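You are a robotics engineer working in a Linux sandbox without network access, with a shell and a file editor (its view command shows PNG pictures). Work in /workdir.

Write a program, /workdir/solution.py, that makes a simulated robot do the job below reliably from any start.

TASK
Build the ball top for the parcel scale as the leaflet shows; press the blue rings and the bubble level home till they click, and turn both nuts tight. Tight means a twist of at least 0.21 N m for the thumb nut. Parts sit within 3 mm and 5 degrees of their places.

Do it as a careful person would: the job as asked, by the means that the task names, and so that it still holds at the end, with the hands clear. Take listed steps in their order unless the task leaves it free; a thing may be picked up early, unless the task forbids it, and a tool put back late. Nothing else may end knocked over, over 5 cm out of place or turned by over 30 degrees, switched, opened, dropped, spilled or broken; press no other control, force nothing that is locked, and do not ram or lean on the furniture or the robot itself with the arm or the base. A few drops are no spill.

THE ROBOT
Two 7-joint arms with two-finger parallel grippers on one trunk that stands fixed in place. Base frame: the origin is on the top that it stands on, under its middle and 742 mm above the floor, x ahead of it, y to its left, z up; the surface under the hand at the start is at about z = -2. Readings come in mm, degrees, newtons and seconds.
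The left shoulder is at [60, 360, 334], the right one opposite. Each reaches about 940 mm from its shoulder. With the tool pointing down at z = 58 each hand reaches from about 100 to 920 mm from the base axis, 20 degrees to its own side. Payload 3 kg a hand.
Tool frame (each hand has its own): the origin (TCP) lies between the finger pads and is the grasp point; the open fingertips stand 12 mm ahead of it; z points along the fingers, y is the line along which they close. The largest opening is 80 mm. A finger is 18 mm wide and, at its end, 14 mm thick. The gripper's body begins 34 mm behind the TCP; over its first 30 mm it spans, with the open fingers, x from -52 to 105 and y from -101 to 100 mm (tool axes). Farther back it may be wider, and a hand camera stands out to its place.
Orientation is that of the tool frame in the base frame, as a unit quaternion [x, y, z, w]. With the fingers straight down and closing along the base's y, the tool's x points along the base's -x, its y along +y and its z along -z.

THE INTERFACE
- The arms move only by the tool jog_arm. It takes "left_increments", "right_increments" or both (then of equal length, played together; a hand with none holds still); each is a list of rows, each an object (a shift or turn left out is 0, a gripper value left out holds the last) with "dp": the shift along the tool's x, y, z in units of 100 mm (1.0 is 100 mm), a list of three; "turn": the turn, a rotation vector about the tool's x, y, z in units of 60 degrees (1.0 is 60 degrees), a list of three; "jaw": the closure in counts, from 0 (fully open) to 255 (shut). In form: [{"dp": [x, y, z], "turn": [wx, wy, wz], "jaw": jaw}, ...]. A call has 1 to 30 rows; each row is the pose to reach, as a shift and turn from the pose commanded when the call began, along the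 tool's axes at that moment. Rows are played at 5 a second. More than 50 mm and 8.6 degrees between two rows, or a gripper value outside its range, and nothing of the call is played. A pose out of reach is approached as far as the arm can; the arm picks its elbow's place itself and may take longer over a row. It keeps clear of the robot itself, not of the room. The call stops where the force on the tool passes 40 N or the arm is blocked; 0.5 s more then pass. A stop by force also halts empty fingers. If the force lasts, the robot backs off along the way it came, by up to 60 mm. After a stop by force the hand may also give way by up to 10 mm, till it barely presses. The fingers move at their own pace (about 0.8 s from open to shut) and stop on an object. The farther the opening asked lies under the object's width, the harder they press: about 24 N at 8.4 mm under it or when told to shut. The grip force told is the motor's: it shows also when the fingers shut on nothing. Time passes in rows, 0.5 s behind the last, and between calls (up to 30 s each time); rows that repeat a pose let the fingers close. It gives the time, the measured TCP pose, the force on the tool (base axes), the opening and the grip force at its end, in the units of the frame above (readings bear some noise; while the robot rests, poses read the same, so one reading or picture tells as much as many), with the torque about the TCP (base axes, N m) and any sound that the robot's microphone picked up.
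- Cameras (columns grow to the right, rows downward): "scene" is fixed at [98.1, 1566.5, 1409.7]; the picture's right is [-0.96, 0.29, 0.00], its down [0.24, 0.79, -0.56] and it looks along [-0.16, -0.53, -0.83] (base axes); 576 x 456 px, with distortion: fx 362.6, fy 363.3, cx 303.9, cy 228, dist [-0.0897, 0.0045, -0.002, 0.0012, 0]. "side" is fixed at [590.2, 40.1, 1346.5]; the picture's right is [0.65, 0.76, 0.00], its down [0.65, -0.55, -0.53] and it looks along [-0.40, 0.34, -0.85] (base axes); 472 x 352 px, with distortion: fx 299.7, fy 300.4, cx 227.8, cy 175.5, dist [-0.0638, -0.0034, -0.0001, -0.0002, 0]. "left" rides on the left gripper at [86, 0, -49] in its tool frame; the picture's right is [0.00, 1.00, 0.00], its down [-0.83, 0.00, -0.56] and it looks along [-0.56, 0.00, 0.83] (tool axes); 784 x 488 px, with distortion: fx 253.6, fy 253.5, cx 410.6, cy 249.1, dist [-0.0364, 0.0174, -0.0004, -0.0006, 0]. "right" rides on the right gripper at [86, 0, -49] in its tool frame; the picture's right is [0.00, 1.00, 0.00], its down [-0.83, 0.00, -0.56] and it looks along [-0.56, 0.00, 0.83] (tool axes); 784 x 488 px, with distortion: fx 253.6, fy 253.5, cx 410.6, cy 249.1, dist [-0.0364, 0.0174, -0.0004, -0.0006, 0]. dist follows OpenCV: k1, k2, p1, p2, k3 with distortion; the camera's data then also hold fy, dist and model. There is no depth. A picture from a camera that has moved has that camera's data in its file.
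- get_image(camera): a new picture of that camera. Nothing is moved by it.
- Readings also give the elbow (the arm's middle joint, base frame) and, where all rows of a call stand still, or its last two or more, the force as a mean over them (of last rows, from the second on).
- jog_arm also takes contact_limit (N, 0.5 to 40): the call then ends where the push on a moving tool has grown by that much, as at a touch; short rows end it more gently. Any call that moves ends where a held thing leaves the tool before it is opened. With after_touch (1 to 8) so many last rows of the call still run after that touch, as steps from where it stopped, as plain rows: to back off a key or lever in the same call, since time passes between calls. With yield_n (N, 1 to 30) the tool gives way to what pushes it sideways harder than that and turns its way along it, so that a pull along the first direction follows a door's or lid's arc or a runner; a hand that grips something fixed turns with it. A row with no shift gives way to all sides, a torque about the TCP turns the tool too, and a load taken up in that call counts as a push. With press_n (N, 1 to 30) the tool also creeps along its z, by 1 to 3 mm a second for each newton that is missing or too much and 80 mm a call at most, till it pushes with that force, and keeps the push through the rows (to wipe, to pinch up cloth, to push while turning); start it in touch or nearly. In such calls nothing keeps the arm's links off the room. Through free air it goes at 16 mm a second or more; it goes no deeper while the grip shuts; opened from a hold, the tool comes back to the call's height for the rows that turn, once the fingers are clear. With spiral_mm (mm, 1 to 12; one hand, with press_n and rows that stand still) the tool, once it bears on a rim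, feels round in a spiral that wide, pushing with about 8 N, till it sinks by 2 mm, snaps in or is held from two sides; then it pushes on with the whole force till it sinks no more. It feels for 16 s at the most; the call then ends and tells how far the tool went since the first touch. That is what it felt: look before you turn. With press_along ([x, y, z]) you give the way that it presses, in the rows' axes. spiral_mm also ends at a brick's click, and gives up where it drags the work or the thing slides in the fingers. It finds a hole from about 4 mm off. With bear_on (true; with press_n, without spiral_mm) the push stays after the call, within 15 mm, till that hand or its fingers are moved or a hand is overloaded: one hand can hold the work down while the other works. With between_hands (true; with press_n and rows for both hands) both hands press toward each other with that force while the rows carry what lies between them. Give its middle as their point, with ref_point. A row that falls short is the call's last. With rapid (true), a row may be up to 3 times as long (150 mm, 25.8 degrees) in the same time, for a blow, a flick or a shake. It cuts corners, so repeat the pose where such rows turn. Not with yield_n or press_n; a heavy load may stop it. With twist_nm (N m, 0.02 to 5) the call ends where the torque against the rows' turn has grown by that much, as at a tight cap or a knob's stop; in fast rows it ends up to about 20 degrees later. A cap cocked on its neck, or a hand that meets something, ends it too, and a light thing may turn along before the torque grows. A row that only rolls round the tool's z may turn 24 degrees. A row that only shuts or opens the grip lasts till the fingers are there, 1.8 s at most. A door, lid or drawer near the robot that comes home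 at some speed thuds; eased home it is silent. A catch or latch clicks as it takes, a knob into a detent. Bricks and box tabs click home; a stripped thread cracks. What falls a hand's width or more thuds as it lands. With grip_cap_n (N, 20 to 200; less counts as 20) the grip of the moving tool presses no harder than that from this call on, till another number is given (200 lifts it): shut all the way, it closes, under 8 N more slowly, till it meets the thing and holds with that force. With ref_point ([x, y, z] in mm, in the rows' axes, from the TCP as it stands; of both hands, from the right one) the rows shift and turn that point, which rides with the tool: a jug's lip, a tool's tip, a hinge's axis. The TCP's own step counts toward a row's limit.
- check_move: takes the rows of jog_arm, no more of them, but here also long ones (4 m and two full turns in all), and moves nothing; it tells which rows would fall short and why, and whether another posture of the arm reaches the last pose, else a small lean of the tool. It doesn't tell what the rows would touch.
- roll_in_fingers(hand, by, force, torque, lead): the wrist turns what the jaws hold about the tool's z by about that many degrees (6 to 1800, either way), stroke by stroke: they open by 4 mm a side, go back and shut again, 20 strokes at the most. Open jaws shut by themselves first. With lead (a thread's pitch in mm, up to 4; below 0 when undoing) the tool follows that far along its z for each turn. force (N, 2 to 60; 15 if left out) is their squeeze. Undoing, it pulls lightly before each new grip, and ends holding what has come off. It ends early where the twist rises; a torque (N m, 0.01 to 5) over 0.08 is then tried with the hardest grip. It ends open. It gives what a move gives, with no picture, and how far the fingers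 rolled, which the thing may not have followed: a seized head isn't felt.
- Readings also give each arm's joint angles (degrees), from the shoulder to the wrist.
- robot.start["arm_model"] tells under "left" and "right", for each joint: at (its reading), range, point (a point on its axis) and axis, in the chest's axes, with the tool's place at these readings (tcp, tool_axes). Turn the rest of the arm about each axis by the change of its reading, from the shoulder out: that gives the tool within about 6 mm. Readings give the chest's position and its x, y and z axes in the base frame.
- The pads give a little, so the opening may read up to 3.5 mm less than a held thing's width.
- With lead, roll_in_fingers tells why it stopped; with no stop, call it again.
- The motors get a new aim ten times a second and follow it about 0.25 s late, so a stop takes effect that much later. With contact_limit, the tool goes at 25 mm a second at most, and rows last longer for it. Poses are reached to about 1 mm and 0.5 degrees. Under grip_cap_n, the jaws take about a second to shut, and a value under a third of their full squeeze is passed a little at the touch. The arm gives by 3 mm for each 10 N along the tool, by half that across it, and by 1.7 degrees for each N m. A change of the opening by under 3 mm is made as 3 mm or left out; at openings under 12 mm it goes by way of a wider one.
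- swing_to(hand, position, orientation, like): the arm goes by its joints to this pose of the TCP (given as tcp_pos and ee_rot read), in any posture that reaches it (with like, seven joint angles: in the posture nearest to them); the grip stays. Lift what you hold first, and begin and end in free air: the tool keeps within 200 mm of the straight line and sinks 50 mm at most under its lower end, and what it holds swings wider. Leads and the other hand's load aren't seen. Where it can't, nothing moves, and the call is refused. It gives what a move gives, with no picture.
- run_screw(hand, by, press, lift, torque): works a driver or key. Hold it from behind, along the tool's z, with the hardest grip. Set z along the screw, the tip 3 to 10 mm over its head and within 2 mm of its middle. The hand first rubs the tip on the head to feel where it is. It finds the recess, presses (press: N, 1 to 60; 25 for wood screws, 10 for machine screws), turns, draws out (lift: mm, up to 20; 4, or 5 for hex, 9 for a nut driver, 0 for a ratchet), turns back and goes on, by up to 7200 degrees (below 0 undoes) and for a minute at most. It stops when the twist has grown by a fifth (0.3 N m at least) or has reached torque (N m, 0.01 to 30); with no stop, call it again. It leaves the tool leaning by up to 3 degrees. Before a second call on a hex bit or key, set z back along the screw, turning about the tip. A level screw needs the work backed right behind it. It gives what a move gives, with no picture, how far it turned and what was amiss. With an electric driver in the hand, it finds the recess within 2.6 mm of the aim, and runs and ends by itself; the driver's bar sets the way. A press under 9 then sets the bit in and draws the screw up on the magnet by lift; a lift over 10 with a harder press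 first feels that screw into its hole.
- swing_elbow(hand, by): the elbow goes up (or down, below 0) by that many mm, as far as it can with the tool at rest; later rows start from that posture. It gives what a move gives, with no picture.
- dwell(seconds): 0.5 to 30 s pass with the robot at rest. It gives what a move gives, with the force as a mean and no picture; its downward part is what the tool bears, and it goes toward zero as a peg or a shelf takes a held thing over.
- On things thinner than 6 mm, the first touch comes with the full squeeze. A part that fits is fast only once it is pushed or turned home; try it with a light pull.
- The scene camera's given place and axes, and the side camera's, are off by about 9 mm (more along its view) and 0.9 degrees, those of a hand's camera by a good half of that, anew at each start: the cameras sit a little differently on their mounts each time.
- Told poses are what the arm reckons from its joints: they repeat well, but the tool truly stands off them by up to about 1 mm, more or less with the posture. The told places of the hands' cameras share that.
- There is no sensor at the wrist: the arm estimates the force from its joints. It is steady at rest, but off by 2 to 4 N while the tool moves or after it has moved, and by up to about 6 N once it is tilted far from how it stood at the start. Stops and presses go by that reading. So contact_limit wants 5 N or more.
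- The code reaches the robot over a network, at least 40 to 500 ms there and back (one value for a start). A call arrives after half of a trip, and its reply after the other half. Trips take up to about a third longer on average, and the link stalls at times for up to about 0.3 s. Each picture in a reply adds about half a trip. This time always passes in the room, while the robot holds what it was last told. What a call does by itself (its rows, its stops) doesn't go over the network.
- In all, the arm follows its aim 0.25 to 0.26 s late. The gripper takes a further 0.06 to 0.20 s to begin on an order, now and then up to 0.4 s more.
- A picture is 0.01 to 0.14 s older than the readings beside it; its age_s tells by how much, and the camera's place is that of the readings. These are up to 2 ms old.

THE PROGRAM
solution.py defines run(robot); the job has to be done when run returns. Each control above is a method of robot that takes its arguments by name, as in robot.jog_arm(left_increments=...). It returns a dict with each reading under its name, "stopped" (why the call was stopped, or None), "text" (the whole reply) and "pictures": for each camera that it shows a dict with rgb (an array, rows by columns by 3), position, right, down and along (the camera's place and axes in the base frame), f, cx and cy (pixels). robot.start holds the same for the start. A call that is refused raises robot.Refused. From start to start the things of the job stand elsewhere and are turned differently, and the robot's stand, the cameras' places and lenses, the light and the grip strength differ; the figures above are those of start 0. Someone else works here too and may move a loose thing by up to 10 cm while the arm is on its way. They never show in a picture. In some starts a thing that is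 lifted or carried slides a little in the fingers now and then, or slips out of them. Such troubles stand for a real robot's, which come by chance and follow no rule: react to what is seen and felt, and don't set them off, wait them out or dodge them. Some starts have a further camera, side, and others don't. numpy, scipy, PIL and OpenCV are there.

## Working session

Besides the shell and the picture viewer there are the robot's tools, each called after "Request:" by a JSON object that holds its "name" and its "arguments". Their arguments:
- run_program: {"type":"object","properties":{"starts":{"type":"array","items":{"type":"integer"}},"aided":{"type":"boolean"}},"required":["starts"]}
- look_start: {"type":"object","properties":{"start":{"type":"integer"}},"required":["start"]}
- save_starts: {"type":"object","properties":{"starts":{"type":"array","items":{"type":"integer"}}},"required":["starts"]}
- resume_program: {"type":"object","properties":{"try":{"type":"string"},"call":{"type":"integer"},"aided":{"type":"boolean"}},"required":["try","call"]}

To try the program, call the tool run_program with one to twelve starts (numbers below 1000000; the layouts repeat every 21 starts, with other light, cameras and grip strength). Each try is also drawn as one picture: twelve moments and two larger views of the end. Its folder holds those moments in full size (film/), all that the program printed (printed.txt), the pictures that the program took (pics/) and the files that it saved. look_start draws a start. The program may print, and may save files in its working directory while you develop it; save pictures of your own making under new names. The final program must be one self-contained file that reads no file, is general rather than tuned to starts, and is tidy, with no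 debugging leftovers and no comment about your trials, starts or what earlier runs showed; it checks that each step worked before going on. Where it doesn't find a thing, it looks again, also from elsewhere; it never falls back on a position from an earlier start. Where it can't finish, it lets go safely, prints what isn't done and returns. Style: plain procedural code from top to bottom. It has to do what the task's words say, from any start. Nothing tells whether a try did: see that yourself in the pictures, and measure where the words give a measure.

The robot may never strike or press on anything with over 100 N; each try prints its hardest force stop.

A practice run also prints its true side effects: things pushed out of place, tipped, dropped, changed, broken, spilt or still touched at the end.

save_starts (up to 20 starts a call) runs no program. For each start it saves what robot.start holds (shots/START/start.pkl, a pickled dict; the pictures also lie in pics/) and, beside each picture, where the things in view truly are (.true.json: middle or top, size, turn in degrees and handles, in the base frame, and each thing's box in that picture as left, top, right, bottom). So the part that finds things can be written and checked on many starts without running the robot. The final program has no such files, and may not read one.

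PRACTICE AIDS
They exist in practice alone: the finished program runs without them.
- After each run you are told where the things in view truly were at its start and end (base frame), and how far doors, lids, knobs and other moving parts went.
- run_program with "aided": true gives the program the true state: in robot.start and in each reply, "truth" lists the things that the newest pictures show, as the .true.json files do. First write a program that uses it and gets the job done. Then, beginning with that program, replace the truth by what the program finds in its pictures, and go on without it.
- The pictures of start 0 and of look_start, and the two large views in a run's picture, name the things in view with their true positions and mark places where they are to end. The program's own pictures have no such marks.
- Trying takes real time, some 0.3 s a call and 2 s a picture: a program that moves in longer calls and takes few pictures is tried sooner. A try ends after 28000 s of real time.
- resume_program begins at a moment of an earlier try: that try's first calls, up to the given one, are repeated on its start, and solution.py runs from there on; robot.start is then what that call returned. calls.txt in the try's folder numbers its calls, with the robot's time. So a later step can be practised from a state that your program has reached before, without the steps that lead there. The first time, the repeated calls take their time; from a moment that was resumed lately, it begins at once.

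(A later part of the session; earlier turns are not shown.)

```bash
cd /workdir && cat src/00_head.py src/10_geometry.py src/20_planning.py
```

```text
"""Builds the ball top: cups, balls, rings, bubble level, stop bar and thumb nuts, in the leaflet's order.

Lengths are in mm, angles in degrees, places in the base frame unless a name says otherwise.
"""
from collections import namedtuple
from itertools import product
from types import SimpleNamespace

import cv2
import numpy as np
from scipy.optimize import least_squares
from scipy.spatial.transform import Rotation

UP = np.array([0.0, 0.0, 1.0])
TOOL_DOWN = np.diag([-1.0, 1.0, -1.0])

# The right arm as (link offset, joint offset, twist) per joint; the left arm is its mirror image.
LINKS = [(0, 334, 0), (0, 0, -90), (0, 316, 90), (82.5, 0, 90), (-82.5, 384, -90), (0, 0, 90), (88, 207, 90)]
JOINT_SIGN = np.array([1, 1, 1, -1, 1, -1, 1])
JOINT_ZERO = np.array([0, 0, 0, 0, 0, 180, 180])
JOINT_RANGE = np.array([[-164, -99, -164, 6, -164, -33, -209], [164, 99, 164, 174, 164, 179, 119]], float)
EASY_POSTURE = np.array([0, -10, 0, 130, 0, 50, -20], float)
BASE = np.array([60.0, 360.0, 0.0])
SIDE = {"left": 1, "right": -1}
OTHER = {"left": "right", "right": "left"}
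# Spheres that wrap an arm: (link, x, y, z in that link's frame, radius). Link 6 is the tool frame.
SPHERES = np.array([
    (0, 0, -75, 0, 62), (0, 0, -30, -20, 62), (0, 0, -35, -70, 60), (0, 0, -5, -120, 60), (0, 0, 0, -170, 60),
    (1, 0, 0, 75, 62), (1, 0, -20, 30, 62), (1, 0, -70, 35, 60), (1, 0, -120, 5, 60), (1, 0, -170, 0, 60),
    (2, 0, 0, -100, 60), (2, 30, 25, -50, 58), (2, 82, 60, 0, 57),
    (3, 0, 0, 0, 57), (3, 0, 0, 60, 57), (3, -50, 45, 25, 58), (3, -82, 95, 0, 60),
    (4, 0, 0, -220, 60), (4, 0, 50, -175, 50), (4, 0, 80, -125, 36), (4, 0, 90, -70, 38), (4, 0, 70, 0, 60),
    (5, 0, 0, 0, 54), (5, 85, -10, 0, 52), (5, 85, 35, 0, 54),
    (6, 0, 0, -135, 52), (6, 0, 55, -125, 36), (6, 0, -55, -125, 36), (6, 0, 72, -66, 40), (6, 0, -72, -66, 40),
    (6, 0, 25, -66, 42), (6, 0, -25, -66, 42), (6, 50, 0, -85, 28), (6, 90, 0, -62, 34), (6, -40, 0, -42, 28),
    (6, 0, 0, -15, 32)], float)
FIRST_WRIST_SPHERE, FIRST_HAND_SPHERE = 20, 25
# Spheres for the arms' bases and for the mast between them; the mast's are slimmer by the margin that it doesn't need.
FIXED_SPHERES = np.array(
    [(x, y, z, r) for y in (360, -360) for x, z, r in ((60, 35, 74), (60, 95, 68), (-20, 40, 85))]
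    + [(0, 0, 10, 40), (-130, 0, 890, 90)]
    + [(-15 - 0.24 * rise, 0, 100 + rise, 20) for rise in range(0, 800, 40)], float)
# The bases and the mast's foot in the height map: (x, y, half length, half width, rounding, top).
BODY_BLOCKS = [(60, 360, 0, 0, 82, 140), (60, -360, 0, 0, 82, 140), (0, 0, 0, 0, 64, 50), (0, 0, 0, 0, 50, 90),
               (-30, 0, 98, 20, 6, 105)]
# The robot takes no part of a hand into a cylinder of this size round each base.
GUARD_RADIUS, GUARD_TOP = 101.5, 170.0
SWING_MARGIN, JOG_MARGIN = 38.0, 16.0
CAMERA_IN_TOOL, CAMERA_SLANT = np.array([86.0, 0.0, -49.0]), 34.0
MOUNT_TURN = 0.5
# The edges of a wide open finger's dark block that the hand's camera sees, in the tool frame.
BLOCK_EDGES = [((6.9, 43, 11), (6.9, 49.5, 11)), ((-6.9, 42, -6.5), (-6.9, 47, -6.5)),
               ((6.9, 50.55, 10), (6.9, 50.55, -4.5))]
FINGERTIP, FINGER_POINTS = 12.0, 42
LIFT, HOVER = 80.0, 50.0

# Height maps of the bench.
CELL, MAP_CORNER, MAP_SHAPE = 3.0, np.array([-450.0, -900.0]), (600, 780)
MARGINS = (0, 3, 7, 14, 28)
# What each of the margins costs a plan when the fingers or the palm don't keep it.
COLLISION = 100.0
FINGER_CRAMP, PALM_CRAMP = [COLLISION, 2.8, 0.8, 0.3, 0.1], [COLLISION, 7, 3, 1.1, 0.4]
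TALLEST_THING, WALL_HEIGHT = 360.0, 3000.0
# Where the survey looks, as seen from the platter: ahead, to the left, and the camera's yaw and slant.
HIGH_SPOTS = [(240 + 45 * (-1) ** k, 480 - 120 * k, 8 * k - 32, 26) for k in range(9)]
LOW_SPOTS = ([(-130 - 45 * (-1) ** k, 105 * k - 315, 36 - 12 * k, 4) for k in range(7)] + [(-40, 370, -20, 12)]
             + [(120 - 45 * (-1) ** k, 360 - 103 * k, 0, 16) for k in range(8)])
GAP_SPOTS = [(190, 330, -50, 12), (270, 270, -75, 12)]
HIGH_SURVEY, LOW_SURVEY = 560.0, 330.0

# The platter, in its own frame; heights count from the bench.
PLATTER_HALF, PLATTER_TOP, STUD_TOP = np.array([120.0, 85.0]), 30.0, 67.0
CUP_HOLES = [(-80, 20), (80, 20), (0, -8), (-80, -52), (80, -52)]
LEVEL_HOLE, BAR_SPOT = (0, -63), (0, 70)
STUDS = [(-90, 70), (90, 70)]
HANDLES, WEB_OPENING = [((0, -8), (-80, -52)), ((0, -8), (80, -52))], 77.0
CUP_HOLE_RADIUS, LEVEL_HOLE_RADIUS = 15.35, 10.5

# The parts. One with a length can only be gripped across it. A part is gripped at the height grip over its base, and
# then the opening reads width. Its base first meets the platter or what is on it at the height entry, and ends at the
# height seat; it can be set in with the hand pitched up to lean. Rims are circles (radius, height, half), of which the
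# near half shows (1), the far half (-1) or all (0).
Kind = namedtuple("Kind", "length radius height width grip spots entry seat lean rims pitches",
                  defaults=([], 0, 0, -1, [], (0, 12, -12, 24, -24, -33, 36, -36, 46, 53, 60)))
KINDS = {
    "cup": Kind(length=0, radius=19.0, height=32.0, width=31.0, grip=37.5, spots=CUP_HOLES, entry=30.0, seat=10.0,
                lean=24, rims=[(12.75, 31.4, 0), (15.7, 31.9, -1), (14.75, 2.2, 1)]),
    "ball": Kind(length=0, radius=12.5, height=25.0, width=23.5, grip=17.5, spots=CUP_HOLES, entry=42.0, seat=25.5,
                 lean=24),
    "ring": Kind(length=0, radius=20.0, height=11.5, width=38.6, grip=15.5, spots=CUP_HOLES, entry=44.0, seat=33.0,
                 lean=12, rims=[(11.3, 11.5, 0), (18.7, 11.3, -1), (19.9, 0.1, 1)]),
    "level": Kind(length=0, radius=10.0, height=20.0, width=18.8, grip=25.0, spots=[LEVEL_HOLE], entry=30.0, seat=20.0,
                  lean=12, rims=[(7.6, 19.8, 0), (9.6, 19.7, -1), (9.7, 0.8, 1)]),
    "bar": Kind(length=220.0, radius=10.0, height=26.0, width=19.6, grip=22.0, spots=[BAR_SPOT], entry=67.0, seat=30.0,
                lean=24),
    "nut": Kind(length=0, radius=14.5, height=16.0, width=28.0, grip=18.0, spots=STUDS, entry=67.0, seat=56.0,
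                lean=0, rims=[(3.1, 16, 0), (13.9, 15.3, -1), (14.05, 5.7, 1)]),
    "upturned cup": Kind(length=0, radius=19.0, height=32.0, width=29.0, grip=34.0,
                         rims=[(14.75, 31.8, 0), (19, 12, 1), (19, 9, 1)]),
    "upturned ring": Kind(length=0, radius=20.0, height=11.5, width=38.6, grip=15.5,
                          rims=[(16.3, 11.5, 0), (19.9, 11.5, -1), (18.7, 0.1, 1)]),
    "upturned nut": Kind(length=0, radius=14.5, height=16.0, width=28.0, grip=15.5,
                         rims=[(3.1, 16, 0), (8, 16, 0), (14.05, 10.3, -1), (13.9, 0.7, 1)]),
    "fallen cup": Kind(length=26.0, radius=19.0, height=38.0, width=37.0, grip=17.0, pitches=(-24, -33, 36, 46, 56)),
    "fallen bar": Kind(length=220.0, radius=13.0, height=20.0, width=25.6, grip=17.0, pitches=(0, -12, -24, -33))}
# The cup as a stack of cylinders (radius, bottom, top), and its pose when it lies with its mouth toward x.
CUP_STEPS, FALLEN_CUP = [(15, 0, 20), (19, 20, 23), (16, 23, 32)], np.array([-23.4, 0, 14.0, 0, 77])
BAR_HALF, BAR_HOLE = 110.0, 90.0
CLICKING = ("ring", "level")
GLINT_HEIGHT, LEAST_SCORE = 18.7, 0.5
NUT_OPENING, TIGHT = 38.0, 0.21


class Unfinished(Exception):
    """A step can't be done; the text says which."""


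# ---------------------------------------------------------------- geometry and kinematics

def unit(v):
    v = np.asarray(v, float)
    return v / (np.linalg.norm(v, axis=-1, keepdims=True) + 1e-12)


def turn(vector):
    """The rotation matrix of a rotation vector."""
    return Rotation.from_rotvec(vector, degrees=True).as_matrix()


def turn_vector(matrix):
    return Rotation.from_matrix(matrix).as_rotvec(degrees=True)


def tool_axes(yaw, pitch=0.0):
    """Fingers down, the camera facing along yaw; a positive pitch makes the camera look more steeply."""
    return turn([0, 0, yaw]) @ turn([0, pitch, 0]) @ TOOL_DOWN


def heading(v):
    return np.degrees(np.arctan2(v[1], v[0]))


def shoulder(hand):
    return BASE * [1, SIDE[hand], 1]


def link_frames(hand, joints):
    """Origins (n, 7, 3) and axes (n, 7, 3, 3) of the links; the last link is the tool."""
    angles = np.radians(np.atleast_2d(joints) * JOINT_SIGN + JOINT_ZERO) * -SIDE[hand]
    cos, sin = np.cos(angles)[..., None], np.sin(angles)[..., None]
    x, y, z = np.eye(3)[:, None] * np.ones((len(angles), 1))
    origin, origins, axes = shoulder(hand), [], []
    for i, (offset, length, twist) in enumerate(LINKS):
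        if twist:
            way = np.sign(twist) * -SIDE[hand]
            y, z = way * z, -way * y
        origin = origin + offset * x + length * z
        x, y = cos[:, i] * x + sin[:, i] * y, cos[:, i] * y - sin[:, i] * x
        origins.append(origin)
        axes.append(np.stack([x, y, z], -1))
    return np.stack(origins, 1), np.stack(axes, 1)


def solve_joints(hand, joints, places, axes, steps, ease=0.0):
    """Damped inverse kinematics for many poses at once; ease draws the joints away from their ends."""
    joints = np.array(np.atleast_2d(joints), float)
    low, high = JOINT_RANGE[0] + 1.5, JOINT_RANGE[1] - 1.5
    for step in range(steps + 1):
        origins, frames = link_frames(hand, joints)
        twist = np.radians(turn_vector(axes @ frames[:, 6].transpose(0, 2, 1)))
        error = np.hstack([(places - origins[:, 6]) / 300, twist])
        if step == steps:
            break
        spin = frames[..., 2] * (JOINT_SIGN * -SIDE[hand])[:, None]
        effect = np.concatenate([np.cross(spin, origins[:, 6:] - origins) / 300, spin], 2)
        drift = np.zeros_like(joints)
        if step < steps - 6:
            push = np.clip(low + 20 - joints, 0, None) - np.clip(joints - high + 20, 0, None)
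            drift = ease * np.radians(push + (EASY_POSTURE - joints) * [0, 0.1, 0.3, 0, 0.1, 0, 0])
        wanted = error - np.einsum("njk,nj->nk", effect, drift)
        normal = effect.transpose(0, 2, 1) @ effect + 3e-4 * np.eye(6)
        change = np.degrees(drift + (effect @ np.linalg.solve(normal, wanted[..., None]))[..., 0])
        change /= np.maximum(np.abs(change).max(1, keepdims=True) / 20, 1)
        joints = np.clip(joints + change, low, high)
    return joints, np.linalg.norm(error, axis=1) < 0.001


def arm_spheres(hand, origins, frames):
    link, local = SPHERES[:, 0].astype(int), SPHERES[:, 1:4] * [1, -SIDE[hand], 1]
    return origins[:, link] + (frames[:, link] @ local[..., None])[..., 0]


# ---------------------------------------------------------------- clearance and planning

def cells(points):
    index = np.rint((np.asarray(points)[..., :2] - MAP_CORNER) / CELL).astype(int)
    return np.clip(index[..., 0], 0, MAP_SHAPE[0] - 1), np.clip(index[..., 1], 0, MAP_SHAPE[1] - 1)


def map_points():
    return MAP_CORNER + CELL * np.stack(np.indices(MAP_SHAPE), -1)


def grow(heights, radius):
    reach = np.arange(-int(radius / CELL + 0.5), int(radius / CELL + 0.5) + 1) * CELL
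    return cv2.dilate(heights, (np.hypot(*np.meshgrid(reach, reach)) <= radius + CELL / 2).astype(np.uint8))


def set_obstacles(w, heights):
    """Keeps a height map, grown by each of the margins for the hand, and for the arm's slim and thick links."""
    heights = heights.astype(np.float32)
    w.hand_maps = [grow(heights, margin) for margin in MARGINS]
    w.arm_map = np.maximum(grow(heights, 40) + 62, [grow(heights, radius) + 35 for radius in (55, 66)])


def hand_outline(opening):
    """Points on the underside and the flanks of the hand, in the tool frame."""
    finger = [(0, 12), (7, 12), (14, 12), (14, 0), (15, -10), (21, -22), (28, -34)]
    camera = [(42, -76), (57, -70), (72, -54), (80, -47), (89, -41), (99, -56), (110, -72)]
    points = [(x, s * (opening / 2 + y), z) for s in (1, -1) for x in (-9, 0, 9) for y, z in finger]
    points += [(x, y, -34) for x in (-16, -5, 5, 16) for y in np.linspace(-90, 90, 17)]
    points += [(x, y, -52) for x in (-22, 22) for y in np.linspace(-92, 92, 25)]
    points += [(x, y, z) for x in (-13, -4, 4, 13) for y in (-101, 101) for z in (-50, -90)]
    points += [(x, y, -90) for x in (-26, 26) for y in (-90, -65, -40, 40, 65, 90)]
    points += [(x, y, z) for y in (-13, -4, 4, 13) for x, z in camera]
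    points += [(x, y, -40) for x in (-28, -40, -51) for y in (-15, -5, 5, 15)]
    return np.array(points, float)


def intrusions(w, places, axes, outline, below):
    """For each margin and each tool pose, how many points of the outline come nearer than that to a thing.

    The share below of each margin also counts downward.
    """
    points = places[:, None] + outline @ axes.transpose(0, 2, 1)
    index, height = cells(points), points[..., 2] - w.bench
    return np.array([(height - below * margin <= grown[index]).sum(1) for margin, grown in zip(MARGINS, w.hand_maps)])


def hand_room(w, places, axes, outline, below=0.7):
    """For each tool pose, how many of the margins the outline keeps from all things; 0 is a collision."""
    return (intrusions(w, places, axes, outline, below) == 0).sum(0)


def sphere_gap(centres, radii, others, other_radii):
    square = (centres ** 2).sum(-1)[..., None] + (others ** 2).sum(-1)[..., None, :]
    distance = np.sqrt(np.maximum(square - 2 * centres @ np.swapaxes(others, -1, -2), 0))
    return (distance - radii[:, None] - other_radii).min((-1, -2))


def arm_gap(w, hand, joints, other_joints, margin=SWING_MARGIN):
    """For each posture, the least gap from the arm to the room and, beyond the margin, to the robot's other parts."""
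    centres, radii = arm_spheres(hand, *link_frames(hand, joints)), SPHERES[:, 4]
    other = arm_spheres(OTHER[hand], *link_frames(OTHER[hand], other_joints))[0]
    wrist, palm = FIRST_WRIST_SPHERE, FIRST_HAND_SPHERE
    links, thick = centres[:, 10:palm + 1], np.int8(radii[10:palm + 1] > 55)
    return np.min([sphere_gap(centres[:, wrist:], radii[wrist:], centres[:, :10], radii[:10]) - margin,
                   sphere_gap(centres[:, palm:], radii[palm:], centres[:, 10:19], radii[10:19]),
                   sphere_gap(centres[:, 10:], radii[10:], FIXED_SPHERES[:, :3], FIXED_SPHERES[:, 3]) - margin,
                   sphere_gap(centres[:, 10:], radii[10:], other, radii) - margin,
                   (links[..., 2] - w.bench - w.arm_map[(thick, *cells(links))]).min(1)], 0)


def joints_of(w, hand):
    return np.array(w.reading[hand + "_joint angles"], float)


def pose_of(w, hand):
    return np.array(w.reading[hand + "_tcp_pos"], float), Rotation.from_quat(w.reading[hand + "_ee_rot"]).as_matrix()


def rest_posture(w, hand):
    """The hand drawn in high over its own shoulder; it is turned inward only on purpose, or for want of room.

    A hand that holds something stays put.
    """
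    if len(w.load[hand]):
        return joints_of(w, hand)
    inmost = 0 if w.wall and w.wall[1] - w.wall[0] @ shoulder(hand)[:2] > 450 else 60
    bearing = w.rest_inward or np.clip(-SIDE[hand] * heading(pose_of(w, hand)[0] - shoulder(hand)), -90, inmost)
    return np.array([bearing, -45.0, 0.0, 105.0, 0.0, 120.0, 0.0])


def find_postures(w, hand, places, axes, seeds=14):
    """Clear postures for tool poses; gives the index of each one's pose, and its joints."""
    index = np.repeat(np.arange(len(places)), seeds)
    start = EASY_POSTURE + w.random.uniform(-1, 1, (len(index), 7)) * [0, 40, 90, 30, 160, 40, 0]
    start[::seeds] = EASY_POSTURE
    start[:, 0] = -SIDE[hand] * heading((places[index] - shoulder(hand)).T) - start[:, 2]
    roll = start[:, 0] + start[:, 2] - start[:, 4] + SIDE[hand] * heading(-axes[index, :, 0].T)
    start[:, 6] = (roll + 225) % 360 - 225
    start[1::seeds] = joints_of(w, hand)
    joints, good = solve_joints(hand, start, places[index], axes[index], 45, ease=0.3)
    good &= arm_gap(w, hand, joints, rest_posture(w, OTHER[hand]), JOG_MARGIN) > 2
    return index[good], joints[good]


def rate_postures(w, hand, low, retreat=(), stay=0.0):
    """The postures after the tool has gone through the retreat, and how awkward each is; infinite if barred.

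    The longer the stay, the worse is a tightly folded arm, since jogging lets it drift to its joints' ends.
    """
    (origins, frames), resting = link_frames(hand, low), rest_posture(w, OTHER[hand])
    high, gap, good = low, np.inf, np.ones(len(low), bool)
    for shift in retreat:
        gap = np.minimum(gap, arm_gap(w, hand, high, resting, JOG_MARGIN))
        high, reached = solve_joints(hand, high, origins[:, 6] + shift, frames[:, 6], 4)
        good &= reached
    gap = np.minimum(gap, arm_gap(w, hand, high, resting))
    spare = np.minimum(np.minimum(low, high) - JOINT_RANGE[0], JOINT_RANGE[1] - np.maximum(low, high))
    bend = np.minimum(low, high)[:, 3]
    good &= (gap > 2) & (spare.min(1) > 2) & (bend > 36) & (np.abs(high - low).max(1) < 50)
    for posture in w.dead_ends[hand]:
        good &= np.abs(high - posture).max(1) > 25
    folded = np.clip(low[:, 3] - 163, 0, None) / 2 + np.clip(np.abs(low[:, 4]) - 60, 0, None) / 16
    cost = (np.clip(1 - spare / [20, 20, 20, 8, 20, 12, 25], 0, 1).sum(1) + np.clip(1 - gap / 30, 0, 1)
            + stay * folded + np.clip((55 - bend) / 20, 0, 1) + np.abs(high - low).max(1) / 100
            + np.abs(high[:, [2, 4]]).sum(1) / 120 + np.abs(high - joints_of(w, hand)).max(1) / 300)
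    return high, np.where(good, cost, np.inf)


def retreats(w, rise, roundabout):
    """Ways out from a pose, each as its cost, how high it goes straight up and where it then ends."""
    yield 0, rise, rise * UP
    for factor, off_wall in product((2, 3.5), (0, 30)) if roundabout else ():
        yield factor - 1 + off_wall / 100, factor * rise, np.append(-off_wall * w.wall[0], factor * rise)
    for aside in circle(rise * UP, 80, 8)[:, 0] if roundabout else ():
        yield 6, rise / 2, aside


def cramp(w, places, axes, opening):
    """For each tool pose, what the lack of room round the hand costs."""
    fingers, palm = np.split(hand_outline(opening), [FINGER_POINTS])
    counts = np.vstack([intrusions(w, places, axes, fingers, 0), intrusions(w, places, axes, palm, 0.3)])
    x, y, z = (places[:, None] + hand_outline(opening) @ axes.transpose(0, 2, 1)).T
    depth = GUARD_RADIUS - np.where(z < GUARD_TOP, np.hypot(x - BASE[0], np.abs(y) - BASE[1]), np.inf).min(0)
    guard = COLLISION * (depth > 0) + 1.5 * np.maximum(depth + 2, 0)
    return (FINGER_CRAMP + PALM_CRAMP) @ ((counts > 0) + counts / 100) + guard


def best_pose(w, hand, places, axes, costs, opening, rise, roundabout=False, unwound=0.0):
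    """The cheapest of some tool poses that has room for the hand, a posture for the arm and a way out; or None.

    With unwound, postures are preferred from which the wrist can go on turning clockwise.
    """
    costs, best = costs + cramp(w, places, axes, opening), None
    order = np.argsort(costs)[:np.sum(costs < COLLISION)]
    order = order[np.linalg.norm(places[order] - 207 * axes[order, :, 2] - shoulder(hand) - 334 * UP, axis=1) < 815]
    for batch in (order[k:k + 36] for k in range(0, min(len(order), 360), 36)):
        if best and best.cost < costs[batch[0]] + 0.5:
            break
        index, low = find_postures(w, hand, places[batch], axes[batch])
        index = batch[index]
        for extra, lift, out in retreats(w, rise, roundabout) if len(index) else ():
            if best and best.cost < costs[index].min() + extra + 0.5:
                break
            upward, onward = np.linspace(0, lift * UP, int(3 + lift / 40))[1:], np.linspace(lift * UP, out, 5)[1:]
            retreat = np.vstack([upward, onward]) if extra else upward
            high, cost = rate_postures(w, hand, low, retreat, 0.4 if roundabout else 1 + unwound)
            cost += costs[index] + extra + unwound * (JOINT_RANGE[1, 6] - SIDE[hand] * high[:, 6]) / 100
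            cost += 4 * cramp(w, places[index] + out, axes[index], opening)
            for shift in onward if extra else ():
                cost[cramp(w, places[index] + shift, axes[index], opening) > 14] = np.inf
            if cost.min() < (best.cost if best else np.inf):
                k = index[cost.argmin()]
                best = SimpleNamespace(hand=hand, index=k, place=places[k], axes=axes[k], opening=opening,
                                       joints=high[cost.argmin()], lift=lift, out=out, cost=cost.min())
    return best


def way_cost(w, hand, stops, outline, ends):
    """The cost of swinging through some postures on a way between two ends; infinite if something is in the way."""
    sweeps = np.abs(np.diff(stops, axis=0)).max(1)
    legs = [ends] + [np.linspace(a, b, int(sweep) + 3) for a, b, sweep in zip(stops, stops[1:], sweeps)]
    joints = np.vstack(legs)
    origins, frames = link_frames(hand, joints)
    room = hand_room(w, origins[:, 6], frames[:, 6], outline)
    if not room[1] or (room < np.where(np.abs(joints[:, None] - ends).max(2) < 8, np.minimum(room[:2], 3), 4).min(1)).any():
        return np.inf
    gap, heights = arm_gap(w, hand, joints, joints_of(w, OTHER[hand])), origins[:, 6, 2]
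    if gap.min() < min(10, *gap[:2] - 1) or heights.max() > max(600, *heights[:2]) + 50:
        return np.inf
    for track in np.split(origins[:, 6], np.cumsum([len(leg) for leg in legs]))[1:-1]:
        astray = np.linalg.norm(track - np.linspace(track[0], track[-1], len(track)), axis=1).max()
        if astray > 180 or track[:, 2].min() < track[[0, -1], 2].min() - 40:
            return np.inf
    return sweeps.sum() / 100 + 0.5 * len(stops) + heights.max() / 100 + 2 * np.mean(room < 5)


def search_way(w, hand, ends, outline):
    """Grows trees of clear swings from both ends till they meet; gives the postures to swing through, or None."""
    def clear(first, second):
        return np.isfinite(way_cost(w, hand, np.array([first, second]), outline, ends))

    trees, paths = [[ends[:1]], [ends[1:]]], [None, None]
    for count in range(1200):
        target = ends[0] + w.random.random(7) * (ends[1] - ends[0])
        target[1:6] += w.random.random() * (EASY_POSTURE - target)[1:6]
        target = np.clip(target + w.random.normal(0, 25, 7), JOINT_RANGE[0] + 5, JOINT_RANGE[1] - 5)
        for side in (count % 2, 1 - count % 2):
            path = min(trees[side], key=lambda branch: np.linalg.norm(branch[-1] - target))
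            for stop in np.linspace(path[-1], target, int(np.abs(target - path[-1]).max() / 15) + 2)[1:]:
                if not clear(path[-1], stop):
                    break
                path = np.vstack([path, stop])
                trees[side].append(path)
            target, paths[side] = path[-1], path
        if np.allclose(paths[0][-1], paths[1][-1]):
            way, kept = np.vstack([paths[0][:-1], paths[1][::-1]]), [0]
            while kept[-1] < len(way) - 1:
                onward = range(len(way) - 1, kept[-1], -1)
                kept.append(next((k for k in onward if clear(way[kept[-1]], way[k])), onward[-1]))
            return way[kept[1:]]
    return None


def find_way(w, hand, goal, outline, detour=False):
    """Postures to swing through to reach the goal: straight, over raised poses or by a detour; or None."""
    ends = np.array([joints_of(w, hand), goal])
    if not detour and np.isfinite(way_cost(w, hand, ends, outline, ends)):
        return ends[1:]
    between = np.array([ends[0], ends.mean(0), ends[1]])
    origins, frames = link_frames(hand, between)
    ways, raised = [], [between]
    for rise in (35, 80, 160, 260):
        lifted = solve_joints(hand, raised[-1], origins[:, 6] + rise * UP, frames[:, 6], 12)[0]
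        raised.append(lifted)
        ways += [lifted[pick] for pick in ([0], [1], [2], [0, 2], [0, 1, 2]) if not detour]
    for spread in (0, 8, 16, 30):
        for _ in range(50 if spread else 0):
            lifted = raised[w.random.integers(1, len(raised))].copy()
            lifted[1, 1:6] += w.random.random() * (EASY_POSTURE - lifted[1])[1:6]
            lifted[1] = np.clip(lifted[1] + w.random.normal(0, spread, 7), JOINT_RANGE[0] + 5, JOINT_RANGE[1] - 5)
            ways.append(lifted[[w.random.random() < 0.5, True, w.random.random() < 0.5]])
        costs = [way_cost(w, hand, np.vstack([ends[:1], way, ends[1:]]), outline, ends) for way in ways]
        if np.isfinite(costs).any():
            return np.vstack([ways[int(np.argmin(costs))], ends[1:]])
    return search_way(w, hand, ends, outline)
```

```bash
cd /workdir && cat src/30_motion.py src/40_camera.py src/50_platter.py
```

```text
# ---------------------------------------------------------------- motion

def jaw_counts(opening):
    return int(np.clip(round(255 * (1 - opening / 80)), 0, 255))


def play(w, hand, rows, **options):
    """Plays rows, keeps track of the commanded pose and tells whether they all ran."""
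    place, axes = w.aim[hand]
    w.reading = w.robot.jog_arm(**{hand + "_increments": rows}, **options)
    w.clicked |= any(sound in str(w.reading.get("heard")) for sound in ("snap", "click"))
    whole = not w.reading["stopped"] and "out of reach" not in w.reading["text"]
    shift = axes @ np.array(rows[-1].get("dp", (0, 0, 0))) * 100
    if whole and "press_n" not in options:
        w.aim[hand] = place + shift, axes @ turn(np.array(rows[-1].get("turn", (0, 0, 0))) * 60)
    elif "on the row's line" in w.reading["text"] and "twist_nm" not in options:
        w.aim[hand] = place + unit(shift) * (unit(shift) @ (pose_of(w, hand)[0] - place)), axes
    else:
        w.aim[hand] = pose_of(w, hand)
    return whole


def move(w, hand, place, axes=None, speed=150.0, opening=None, **options):
    """Goes straight to a pose, at a speed in mm a second."""
    while True:
        start, start_axes = w.aim[hand]
        shift = start_axes.T @ (place - start)
        twist = np.zeros(3) if axes is None else turn_vector(start_axes.T @ axes)
        count = int(max(np.linalg.norm(shift) * 5 / speed, np.linalg.norm(twist) / 8)) + 1
        rows = [{"dp": (shift * k / count / 100).tolist(), "turn": (twist * k / count / 60).tolist()}
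                for k in range(1, min(count, 30) + 1)]
        if opening is not None:
            rows[0]["jaw"] = jaw_counts(opening)
        whole = play(w, hand, rows, **options)
        if count <= 30 or not whole:
            return whole


def shift_by(w, hand, shift, **options):
    return move(w, hand, w.aim[hand][0] + shift, **options)


def steer(w, hand, place, axes, **options):
    """Like move, but makes up for how far the tool now stands off its commanded pose."""
    (aimed, aimed_axes), (told, told_axes) = w.aim[hand], pose_of(w, hand)
    return move(w, hand, place + aimed - told, aimed_axes @ told_axes.T @ axes, **options)


def set_opening(w, hand, opening):
    play(w, hand, [{"jaw": jaw_counts(opening)}])
    return w.reading[hand + "_opening"]


def swing_leg(w, hand, joints, splits=3):
    """Swings straight to a posture, in shorter legs if the robot refuses; tells whether the tool got there."""
    origins, frames = link_frames(hand, joints)
    try:
        w.reading = w.robot.swing_to(hand=hand, position=origins[0, 6].tolist(), like=joints.tolist(),
                                     orientation=Rotation.from_matrix(frames[0, 6]).as_quat().tolist())
    except w.robot.Refused:
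        halves = (joints_of(w, hand) + joints) / 2, joints
        return splits > 0 and all(swing_leg(w, hand, stop, splits - 1) for stop in halves)
    w.aim[hand] = pose_of(w, hand) if w.reading["stopped"] else (origins[0, 6], frames[0, 6])
    return not w.reading["stopped"]


def short_legs(w, hand, way, outline):
    """Cuts the legs of a way that pass near tall things into short ones, from which the arm can't stray far."""
    stops = []
    for start, end in zip([joints_of(w, hand), *way], way):
        origins, frames = link_frames(hand, np.linspace(start, end, 20))
        points = origins[:, 6:] + outline @ frames[:, 6].transpose(0, 2, 1)
        near = (w.arm_map[1][cells(points)] > np.maximum(points[..., 2] - w.bench, 200)).any()
        stops.extend(np.linspace(start, end, 2 + near * int(np.abs(end - start).max() / 30))[1:])
    return stops


def swing(w, hand, goal):
    """Swings the arm, with whatever it holds, to a posture; tells whether it got there."""
    for attempt in range(4):
        outline = np.vstack([hand_outline(w.reading[hand + "_opening"]), w.load[hand]])
        way = find_way(w, hand, goal, outline, detour=attempt > 1)
        if way is None:
            break
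        way = short_legs(w, hand, way, outline)
        for stop, joints in enumerate(way, 1):
            if not swing_leg(w, hand, joints):
                break
            if stop == len(way):
                return True
            planned, taken = link_frames(hand, [joints, joints_of(w, hand)])[0]
            if np.abs(planned - taken).max() > 60:
                break
        if w.reading["stopped"]:
            break
    w.dead_ends[hand].append(goal)
    return False


def park(w, hand):
    posture = rest_posture(w, hand)
    return np.abs(joints_of(w, hand) - posture).max() < 15 or swing(w, hand, posture)


def look_at(w, hand, spot, height, yaw, slant=12.0):
    """Takes a picture of a spot on the bench from that height, facing about along yaw; None if out of reach."""
    options = [(yaw + a, s) for a in (0, 20, -20, 45, -45, 80, -80, 125, -125, 180) for s in (slant, 0, 22, 36)]
    axes = np.array([tool_axes(y, CAMERA_SLANT - 8 - s) for y, s in options])
    sight = np.array([turn([0, 0, y]) @ [np.tan(np.radians(s)), 0, -1] for y, s in options])
    places = np.array([spot[0], spot[1], w.bench]) - height * sight - axes @ CAMERA_IN_TOOL
    usable = np.flatnonzero(hand_room(w, places, axes, np.vstack([hand_outline(80), w.load[hand]])) >= 4)
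    if not len(usable):
        return None
    index, joints = find_postures(w, hand, places[usable], axes[usable], seeds=6)
    cost = rate_postures(w, hand, joints)[1]
    cost += (np.abs(np.array(options) - [yaw, slant]) @ [1 / 30, 1 / 12])[usable[index]]
    for k in np.argsort(cost)[:min(4, np.isfinite(cost).sum())]:
        if swing(w, hand, joints[k]):
            return take_picture(w, hand)
    return None


# ---------------------------------------------------------------- cameras

def take_picture(w, hand):
    return make_view(w, hand, w.robot.get_image(camera=hand)["pictures"][hand])


def told_camera(picture):
    axes = np.array([picture["right"], picture["down"], picture["along"]]).T
    return np.array(picture["position"], float), Rotation.from_matrix(axes).as_matrix()


def told_bracket(w, hand):
    """The camera's place and axes in the tool frame, as the robot tells them."""
    (place, axes), (tcp, tool) = told_camera(w.reading["pictures"][hand]), pose_of(w, hand)
    return (place - tcp) @ tool, tool.T @ axes


def make_view(w, hand, picture):
    """An undistorted, colour-balanced picture with its camera's data."""
    (place, axes), (offset, slant) = told_camera(picture), w.bracket[hand]
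    lens = np.array([[picture["f"], 0, picture["cx"]], [0, picture.get("fy", picture["f"]), picture["cy"]], [0, 0, 1]])
    view = SimpleNamespace(hand=hand, tool=(place - axes @ slant.T @ offset, axes @ slant.T), bracket=(offset, slant),
                           mount=w.mount[hand], lens=lens, joints=joints_of(w, hand),
                           opening=w.reading[hand + "_opening"])
    rgb = np.asarray(picture["rgb"])[..., :3].astype(np.float32)
    source = cv2.initUndistortRectifyMap(lens, np.array(picture.get("dist", np.zeros(5)), float), None, lens,
                                         rgb.shape[1::-1], cv2.CV_32FC2)[0]
    rgb = sample(cv2.GaussianBlur(rgb, (0, 0), 0.7), source, cv2.INTER_CUBIC)
    inside = sample(np.ones(rgb.shape[:2]), source, cv2.INTER_NEAREST)
    view.inside = cv2.erode(np.uint8(inside), np.ones((7, 7)), borderValue=0)
    mask_robot(view)
    mask_tall_things(w, view)
    seen = rgb[::4, ::4][view.clear[::4, ::4] >= min(view.clear.mean() > 0.05, 1)] + 1
    bright = seen[seen.sum(1) >= np.median(seen.sum(1))]
    cast = np.median(bright / bright.mean(1, keepdims=True), 0)
    view.rgb = np.float16(np.maximum(rgb, 0) * np.float32(135 / np.median(bright) / cast))
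    return view


def coarse_rays(view):
    """The directions in which every fourth pixel looks."""
    rows, columns = np.indices(view.inside.shape)[:, 2::4, 2::4]
    return unit(np.stack([columns, rows, 0 * rows + 1], -1) @ (camera_pose(view)[1] @ np.linalg.inv(view.lens)).T)


def without(mask, hidden):
    return mask * (cv2.resize(hidden.astype(np.float32), mask.shape[::-1]) == 0)


def mask_robot(view):
    """Marks the pixels that the fingers, the palm and the arm cover."""
    slack, view.uncovered = 1.5 if view.mount.any() else 7.0, view.inside.copy()
    blocks = [[(17 + slack, y, z) for y in (-110, 110) for z in (-33 + slack, -50)]]
    for side in (1, -1):
        for section in ([(1, 14, 12), (1, 15, -11)], [(6, 15, -9), (10, 29, -34)]):
            blocks.append([(x, side * (view.opening / 2 + y), z + slack) for x in (-10, 10)
                           for inner, outer, z in section for y in (inner - slack, outer + slack)])
    for block in blocks:
        corners = project(view, view.tool[0] + np.array(block) @ view.tool[1].T)
        cv2.fillConvexPoly(view.uncovered, cv2.convexHull(np.rint(corners).astype(np.int32)), 0)
    spheres = arm_spheres(view.hand, *link_frames(view.hand, view.joints))[0] - camera_pose(view)[0]
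    grazing = np.sqrt(np.maximum((spheres ** 2).sum(1) - (SPHERES[:, 4] + 8) ** 2, 0))
    view.uncovered = without(view.uncovered, (coarse_rays(view) @ spheres.T > grazing)[..., :FIRST_WRIST_SPHERE].any(2))


def mask_tall_things(w, view):
    """Marks the pixels that have a clear sight of the bench."""
    eye, rays = camera_pose(view)[0], coarse_rays(view)
    run, hidden = rays[..., :2] / np.maximum(-rays[..., 2:], 0.05), rays[..., 2] > -0.1
    for height in np.arange(50, min(eye[2] - w.bench, w.tall.max()), 10):
        hidden |= w.tall[cells(eye[:2] + run * (eye[2] - w.bench - height))] > height
    view.clear = without(view.uncovered, hidden)


def camera_pose(view, mount=None):
    """The camera's true place and axes: the told ones, corrected by the mount's shift and its turn about the TCP."""
    mount = view.mount if mount is None else mount
    axes = view.tool[1] @ turn(mount[3:])
    return view.tool[0] + view.tool[1] @ mount[:3] + axes @ view.bracket[0], axes @ view.bracket[1]


def project(view, points, mount=None):
    place, axes = camera_pose(view, mount)
    rays = (points - place) @ axes @ view.lens.T
    return rays[..., :2] / np.maximum(rays[..., 2:], 1e-3)


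def sample(image, pixels, interpolation=cv2.INTER_LINEAR):
    """The image's values at a two-dimensional array of pixels; 0 outside."""
    return cv2.remap(np.float32(image), np.float32(pixels), None, interpolation)


def warp(image, matrix, size):
    return cv2.warpPerspective(np.float32(image), matrix, size, flags=cv2.WARP_INVERSE_MAP | cv2.INTER_LINEAR)


def make_chart(middle, reach, step):
    """A square grid over the bench; rows run along x and columns along y."""
    ticks = np.arange(-round(reach / step), round(reach / step) + 1) * step
    return SimpleNamespace(points=middle[:2] + np.stack(np.meshgrid(ticks, ticks, indexing="ij"), -1), step=step)


def flatten(view, chart, z, image=None):
    """The picture, or an image made from it, laid flat on a chart at height z, and how well it shows each cell."""
    place, axes = camera_pose(view)
    corner = np.append(chart.points[0, 0], z) - place
    matrix = view.lens @ axes.T @ np.array([[0, chart.step, 0], [chart.step, 0, 0], corner]).T
    layers = view.rgb if image is None else image, view.clear
    rgb, clear = (warp(layer, matrix, chart.points.shape[:2]) for layer in layers)
    ticks = np.arange(len(rgb)) * chart.step
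    square = (corner[0] + ticks)[:, None] ** 2 + (corner[1] + ticks) ** 2 + corner[2] ** 2
    return rgb, (cv2.erode(clear, np.ones((3, 3))) > 0.99) * ((300 * corner[2] / square) ** 2).astype(np.float32)


def edge_field(rgb, faintest):
    """Edges as complex numbers: the size is up to 1, the angle is twice that of the edge's normal."""
    slope = cv2.Sobel(rgb, -1, 0, 1, scale=1 / 8) + 1j * cv2.Sobel(rgb, -1, 1, 0, scale=1 / 8)
    field = (slope * slope).sum(-1) / 3
    return field / (np.abs(field) + faintest ** 2)


def as_planes(numbers):
    return np.stack([numbers.real, numbers.imag], -1).astype(np.float32)


def blend(views, chart, z, faintest=2.5):
    """The mean colour and mean edges of several pictures; only what lies at height z comes out sharp."""
    colour = edges = 0
    total = 1e-6
    for view in views:
        rgb, weight = flatten(view, chart, z)
        colour, total = colour + rgb * weight[..., None], total + weight
        edges = edges + edge_field(rgb, faintest) * weight
    return colour / total[..., None], edges / total, total


def circle_score(edges, chart, radius):
    """For each cell, how much of a circle round it runs along edges, up to 1."""
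    offsets = make_chart(np.zeros(2), radius + 2 * chart.step, chart.step).points @ [1, 1j]
    band = np.exp(-((np.abs(offsets) - radius) / (0.8 * chart.step)) ** 2)
    kernel = band / band.sum() * np.exp(2j * np.angle(offsets))
    return cv2.filter2D(edges.real.copy(), -1, kernel.real) + cv2.filter2D(edges.imag.copy(), -1, kernel.imag)


def band_mean(values, chart, inner, outer):
    """For each cell, the mean of the values between two radii round it."""
    distance = np.linalg.norm(make_chart(np.zeros(2), outer + chart.step, chart.step).points, axis=2)
    band = ((distance >= inner) & (distance <= outer)).astype(np.float32)
    return cv2.filter2D(values.astype(np.float32), -1, band / band.sum())


def peaks(score, chart, apart, count):
    """The best maxima of a score that lie well apart, as places and values."""
    score, points, places, values = score.copy(), chart.points[:len(score), :len(score)], [], []
    for _ in range(count):
        best = np.unravel_index(score.argmax(), score.shape)
        window = tuple(slice(max(k - int(apart / chart.step), 0), k + int(apart / chart.step) + 1) for k in best)
        places.append(points[window][score[window] >= score[best] - 0.03].mean(0))
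        values.append(score[best])
        score[window] = -1
    return np.array(places), np.array(values)


def circle(middle, radius, count=40):
    """Points on a level circle, each with its tangent."""
    angle = np.arange(count) * 2 * np.pi / count
    cos, sin = np.cos(angle), np.sin(angle)
    return np.stack([middle + radius * np.c_[cos, sin, 0 * cos], np.c_[-sin, cos, 0 * cos]], 1)


def line(start, end, count):
    """Points on a straight edge, each with its tangent."""
    points = np.linspace(start, end, 2 * count + 1)[1::2]
    return np.stack([points, np.broadcast_to(unit(np.subtract(end, start)), points.shape)], 1)


def rectangle(half, z, counts):
    corners = np.c_[np.multiply(half, [(1, 1), (-1, 1), (-1, -1), (1, -1)]), np.full(4, z)]
    return np.vstack([line(corners[i - 1], corners[i], counts[1 - i % 2]) for i in range(4)])


def facing(contour, eye):
    """How squarely the upright wall at each point of a level contour faces the eye; below 0 it faces away."""
    return (unit(eye - contour[:, 0]) * np.cross(contour[:, 1], UP)).sum(1)


def pose_axes(pose):
    """The axes of a thing's pose (x, y, z, yaw, tilt)."""
    return turn([0, 0, pose[3]]) @ turn([0, pose[4], 0])


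def placed(contour, pose):
    return contour @ pose_axes(pose).T + [pose[:3], np.zeros(3)]


def eye_of(view, pose):
    """Where the camera is in a thing's own frame."""
    return (camera_pose(view)[0] - pose[:3]) @ pose_axes(pose)


def find_edges(view, contour, reach):
    """For each point of a contour, the nearest clear edge across it: its pixel, its normal and a weight."""
    pixels = project(view, contour[:, 0])
    along = unit(project(view, contour[:, 0] + 0.1 * contour[:, 1]) - pixels)
    across, steps = along[:, ::-1] * [-1, 1], np.arange(-reach - 1, reach + 1.1, 0.5)
    probes = pixels[:, None] + steps[:, None] * across[:, None]
    rgb = np.float32(view.rgb)
    profile = sum(sample(rgb, probes + k * along[:, None], cv2.INTER_CUBIC) for k in (-1, 0, 1)) / 3
    slope = np.sqrt(((profile[:, 2:] - profile[:, :-2]) ** 2).mean(2))
    before, here, after, steps = slope[:, :-2], slope[:, 1:-1], slope[:, 2:], steps[2:-2]
    best = np.argmax(here * np.exp(-0.5 * (steps / reach) ** 2) * (here >= before) * (here >= after), 1)
    before, here, after = (a[np.arange(len(best)), best] for a in (before, here, after))
    offset = steps[best] + 0.25 * np.clip((before - after) / (before - 2 * here + after - 1e-6), -1, 1)
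    seen = sample(view.clear, probes).min(1) > 0.99
    weight = seen * (here >= np.maximum(before, after)) * np.clip((here - 1.2) / 4, 0, 1)
    return SimpleNamespace(pixels=pixels + offset[:, None] * across, across=across, weight=weight, seen=seen,
                           offset=offset, reach=reach)


def misfit(view, points, edges, mount=None):
    """How far the points lie off their edges, in pixels, with the far ones played down."""
    off, scale = ((project(view, points, mount) - edges.pixels) * edges.across).sum(1), max(edges.reach / 6, 0.4)
    return edges.weight * scale * np.sign(off) * np.sqrt(np.log1p((off / scale) ** 2))


def fit_pose(views, contour_of, pose, spread, reaches, calibrate=False):
    """Fits a thing's pose, known to about spread, to the edges in pictures; with calibrate, their mount's turn too.

    Gives the pose and the share of the thing's contour that then lies on edges.
    """
    mount, start = views[0].mount, np.concatenate([pose, np.zeros(3 * calibrate)])
    guess = np.concatenate([pose, mount[3:]])[:len(start)]
    spread = np.concatenate([spread, [MOUNT_TURN] * 3])[:len(start)]

    def errors(x):
        tried = np.concatenate([mount[:3], x[5:]]) if calibrate else None
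        return np.concatenate([misfit(view, placed(contour, x)[:, 0], found, tried)
                               for view, contour, found in zip(views, contours, edges)] + [2 * (x - start) / spread])

    for reach in reaches:
        contours = [contour_of(eye_of(view, guess)) for view in views]
        edges = [find_edges(view, placed(contour, guess), reach) for view, contour in zip(views, contours)]
        guess = least_squares(errors, guess, max_nfev=20).x
        if calibrate:
            mount[3:] = guess[5:]
    edges = [find_edges(view, placed(contour, guess), 2) for view, contour in zip(views, contours)]
    met = sum(((found.weight > 0.1) & (np.abs(found.offset) < 1)).sum() for found in edges)
    return guess[:5], met / max(sum(found.seen.sum() for found in edges), 0.2 * len(contours[0]))


def best_shift(views, contour_of, pose, shifts, spread):
    """The pose, of those shifted so, whose contour runs best along the pictures' edges, and how well it does."""
    score = -0.05 * np.log1p(((shifts / spread) ** 2).sum(1))
    for view in views:
        points, tangents = placed(contour_of(eye_of(view, pose)), pose).transpose(1, 0, 2)
        along = unit(project(view, points + 0.1 * tangents) - project(view, points)) @ [1j, 1]
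        edges = as_planes(edge_field(np.float32(view.rgb), 3.0) * view.clear)
        met = [(sample(edges, project(view, points + batch[:, None])) * as_planes(-along ** 2)).sum(2).mean(1)
               for batch in np.array_split(shifts, len(shifts) // 3000 + 1)]
        score += np.concatenate(met) / len(views)
    return np.concatenate([pose[:3] + shifts[score.argmax()], pose[3:]]), score.max()


def shift_grid(*reaches, step=0.5):
    return np.stack(np.meshgrid(*(np.arange(-r, r + step / 2, step) for r in reaches)), -1).reshape(-1, 3)


def measure_mount(views):
    """Finds the camera's shift on its mount from the dark blocks of the wide open fingers."""
    blocks = np.vstack([line(*np.multiply(edge, (1, side, 1)), 7) for edge in BLOCK_EDGES for side in (1, -1)])
    rgb = np.median([view.rgb for view in views[::len(views) // 12 + 1]], 0)
    steady = SimpleNamespace(**{**vars(views[0]), "tool": (np.zeros(3), np.eye(3)), "clear": views[0].inside})
    steady.rgb, shifts = np.clip(rgb, 45, 80), shift_grid(12, 12, 22, step=1) @ steady.bracket[1].T
    pose = best_shift([steady], lambda eye: blocks, np.zeros(5), shifts, 20)[0]
    steady.rgb = rgb
    steady.mount[:3] -= fit_pose([steady], lambda eye: blocks, pose, (9, 9, 9, 0.01, 0.01), (4, 2, 2))[0][:3]
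    for view in views:
        mask_robot(view)


# ---------------------------------------------------------------- the platter

def on_platter(w, spot, height=PLATTER_TOP):
    """The place of a spot of the platter, at a height over the bench."""
    return w.platter[:3] + pose_axes(w.platter) @ [spot[0], spot[1], height - PLATTER_TOP]


def seat_pose(w, kind, spot):
    return np.array([*on_platter(w, spot, KINDS[kind].seat), w.platter[3], 0])


def platter_footprint(w, points, margin):
    return (np.abs((points - w.platter[:2]) @ pose_axes(w.platter)[:2, :2]) < PLATTER_HALF + margin).all(-1)


def platter_contour(w, eye):
    """The edges of the platter and of what is built into it that show from the eye, in its own frame.

    An edge of its top is left out where the side below it shows as a mere sliver.
    """
    top, foot = (rectangle(PLATTER_HALF, z, (40, 40)) for z in (0, -PLATTER_TOP))
    pieces = [top[np.abs(facing(top, eye) - 0.1) > 0.1], foot[facing(foot, eye) > 0.1][::3]]
    for spot in set(CUP_HOLES + [LEVEL_HOLE]) - {part.spot for part in w.built}:
        pieces.append(circle((*spot, 0), LEVEL_HOLE_RADIUS if spot == LEVEL_HOLE else CUP_HOLE_RADIUS, 30))
    uppermost = {part.spot: part.kind for part in w.built if part.kind != "ball"}
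    things = [(kind, np.array([*spot, KINDS[kind].seat - PLATTER_TOP, 0, 0])) for spot, kind in uppermost.items()]
    for kind, pose in things:
        own = part_contour(kind, eye - pose[:3])
        free = np.hypot(*own[:, 0, :2].T) > 12 if kind == "ring" else own[:, 0, 2] + pose[2] > -1
        pieces.append(placed(own[free], pose))
    contour = np.vstack(pieces)
    for kind, pose in things:
        rise = pose[2] + KINDS[kind].height * np.array([[1], [0.7], [0.4]]) - contour[:, 0, 2]
        passes = contour[:, 0] + (eye - contour[:, 0]) * (rise / (eye[2] - contour[:, 0, 2]))[..., None]
        contour = contour[~(footprint(kind, pose, passes[..., :2]) & (rise > 2)).any(0)]
    return contour


def fit_platter(w, views, pose, spread, calibrate=False):
    return fit_pose(views, lambda eye: platter_contour(w, eye), pose, spread, (10, 6, 3, 2), calibrate)


def spot_platter(w, view, least_share=0.75, height_spread=20):
    """Looks all over a picture for the platter's edges and holes; gives its pose or None."""
    chart, height = make_chart(camera_pose(view)[0], 600, 3.0), w.bench + PLATTER_TOP
    contour = platter_contour(w, 900 * UP)
    edges, found = cv2.GaussianBlur(as_planes(blend([view], chart, height)[1]), (0, 0), 1), []
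    for yaw in range(0, 360, 3):
        points, tangents = (placed(contour, (0, 0, 0, yaw, 0)) @ [1, 1j, 0]).T
        pattern = np.zeros((101, 101), complex)
        np.add.at(pattern, tuple(np.rint(as_planes(points) / chart.step + 50).astype(int).T), -tangents ** 2)
        (place,), (score,) = peaks(cv2.matchTemplate(edges, as_planes(pattern), cv2.TM_CCORR), chart, 9, 1)
        found.append((score, *(place + 50 * chart.step), height, yaw, 0))
    fits = [fit_platter(w, [view], np.array(pose), (20, 20, height_spread, 20, 0.001))
            for _, *pose in sorted(found)[-10:]]
    pose, share = max(fits, key=lambda fit: fit[1])
    return pose if share > least_share and abs(pose[2] - height) < 1.5 * height_spread else None
```

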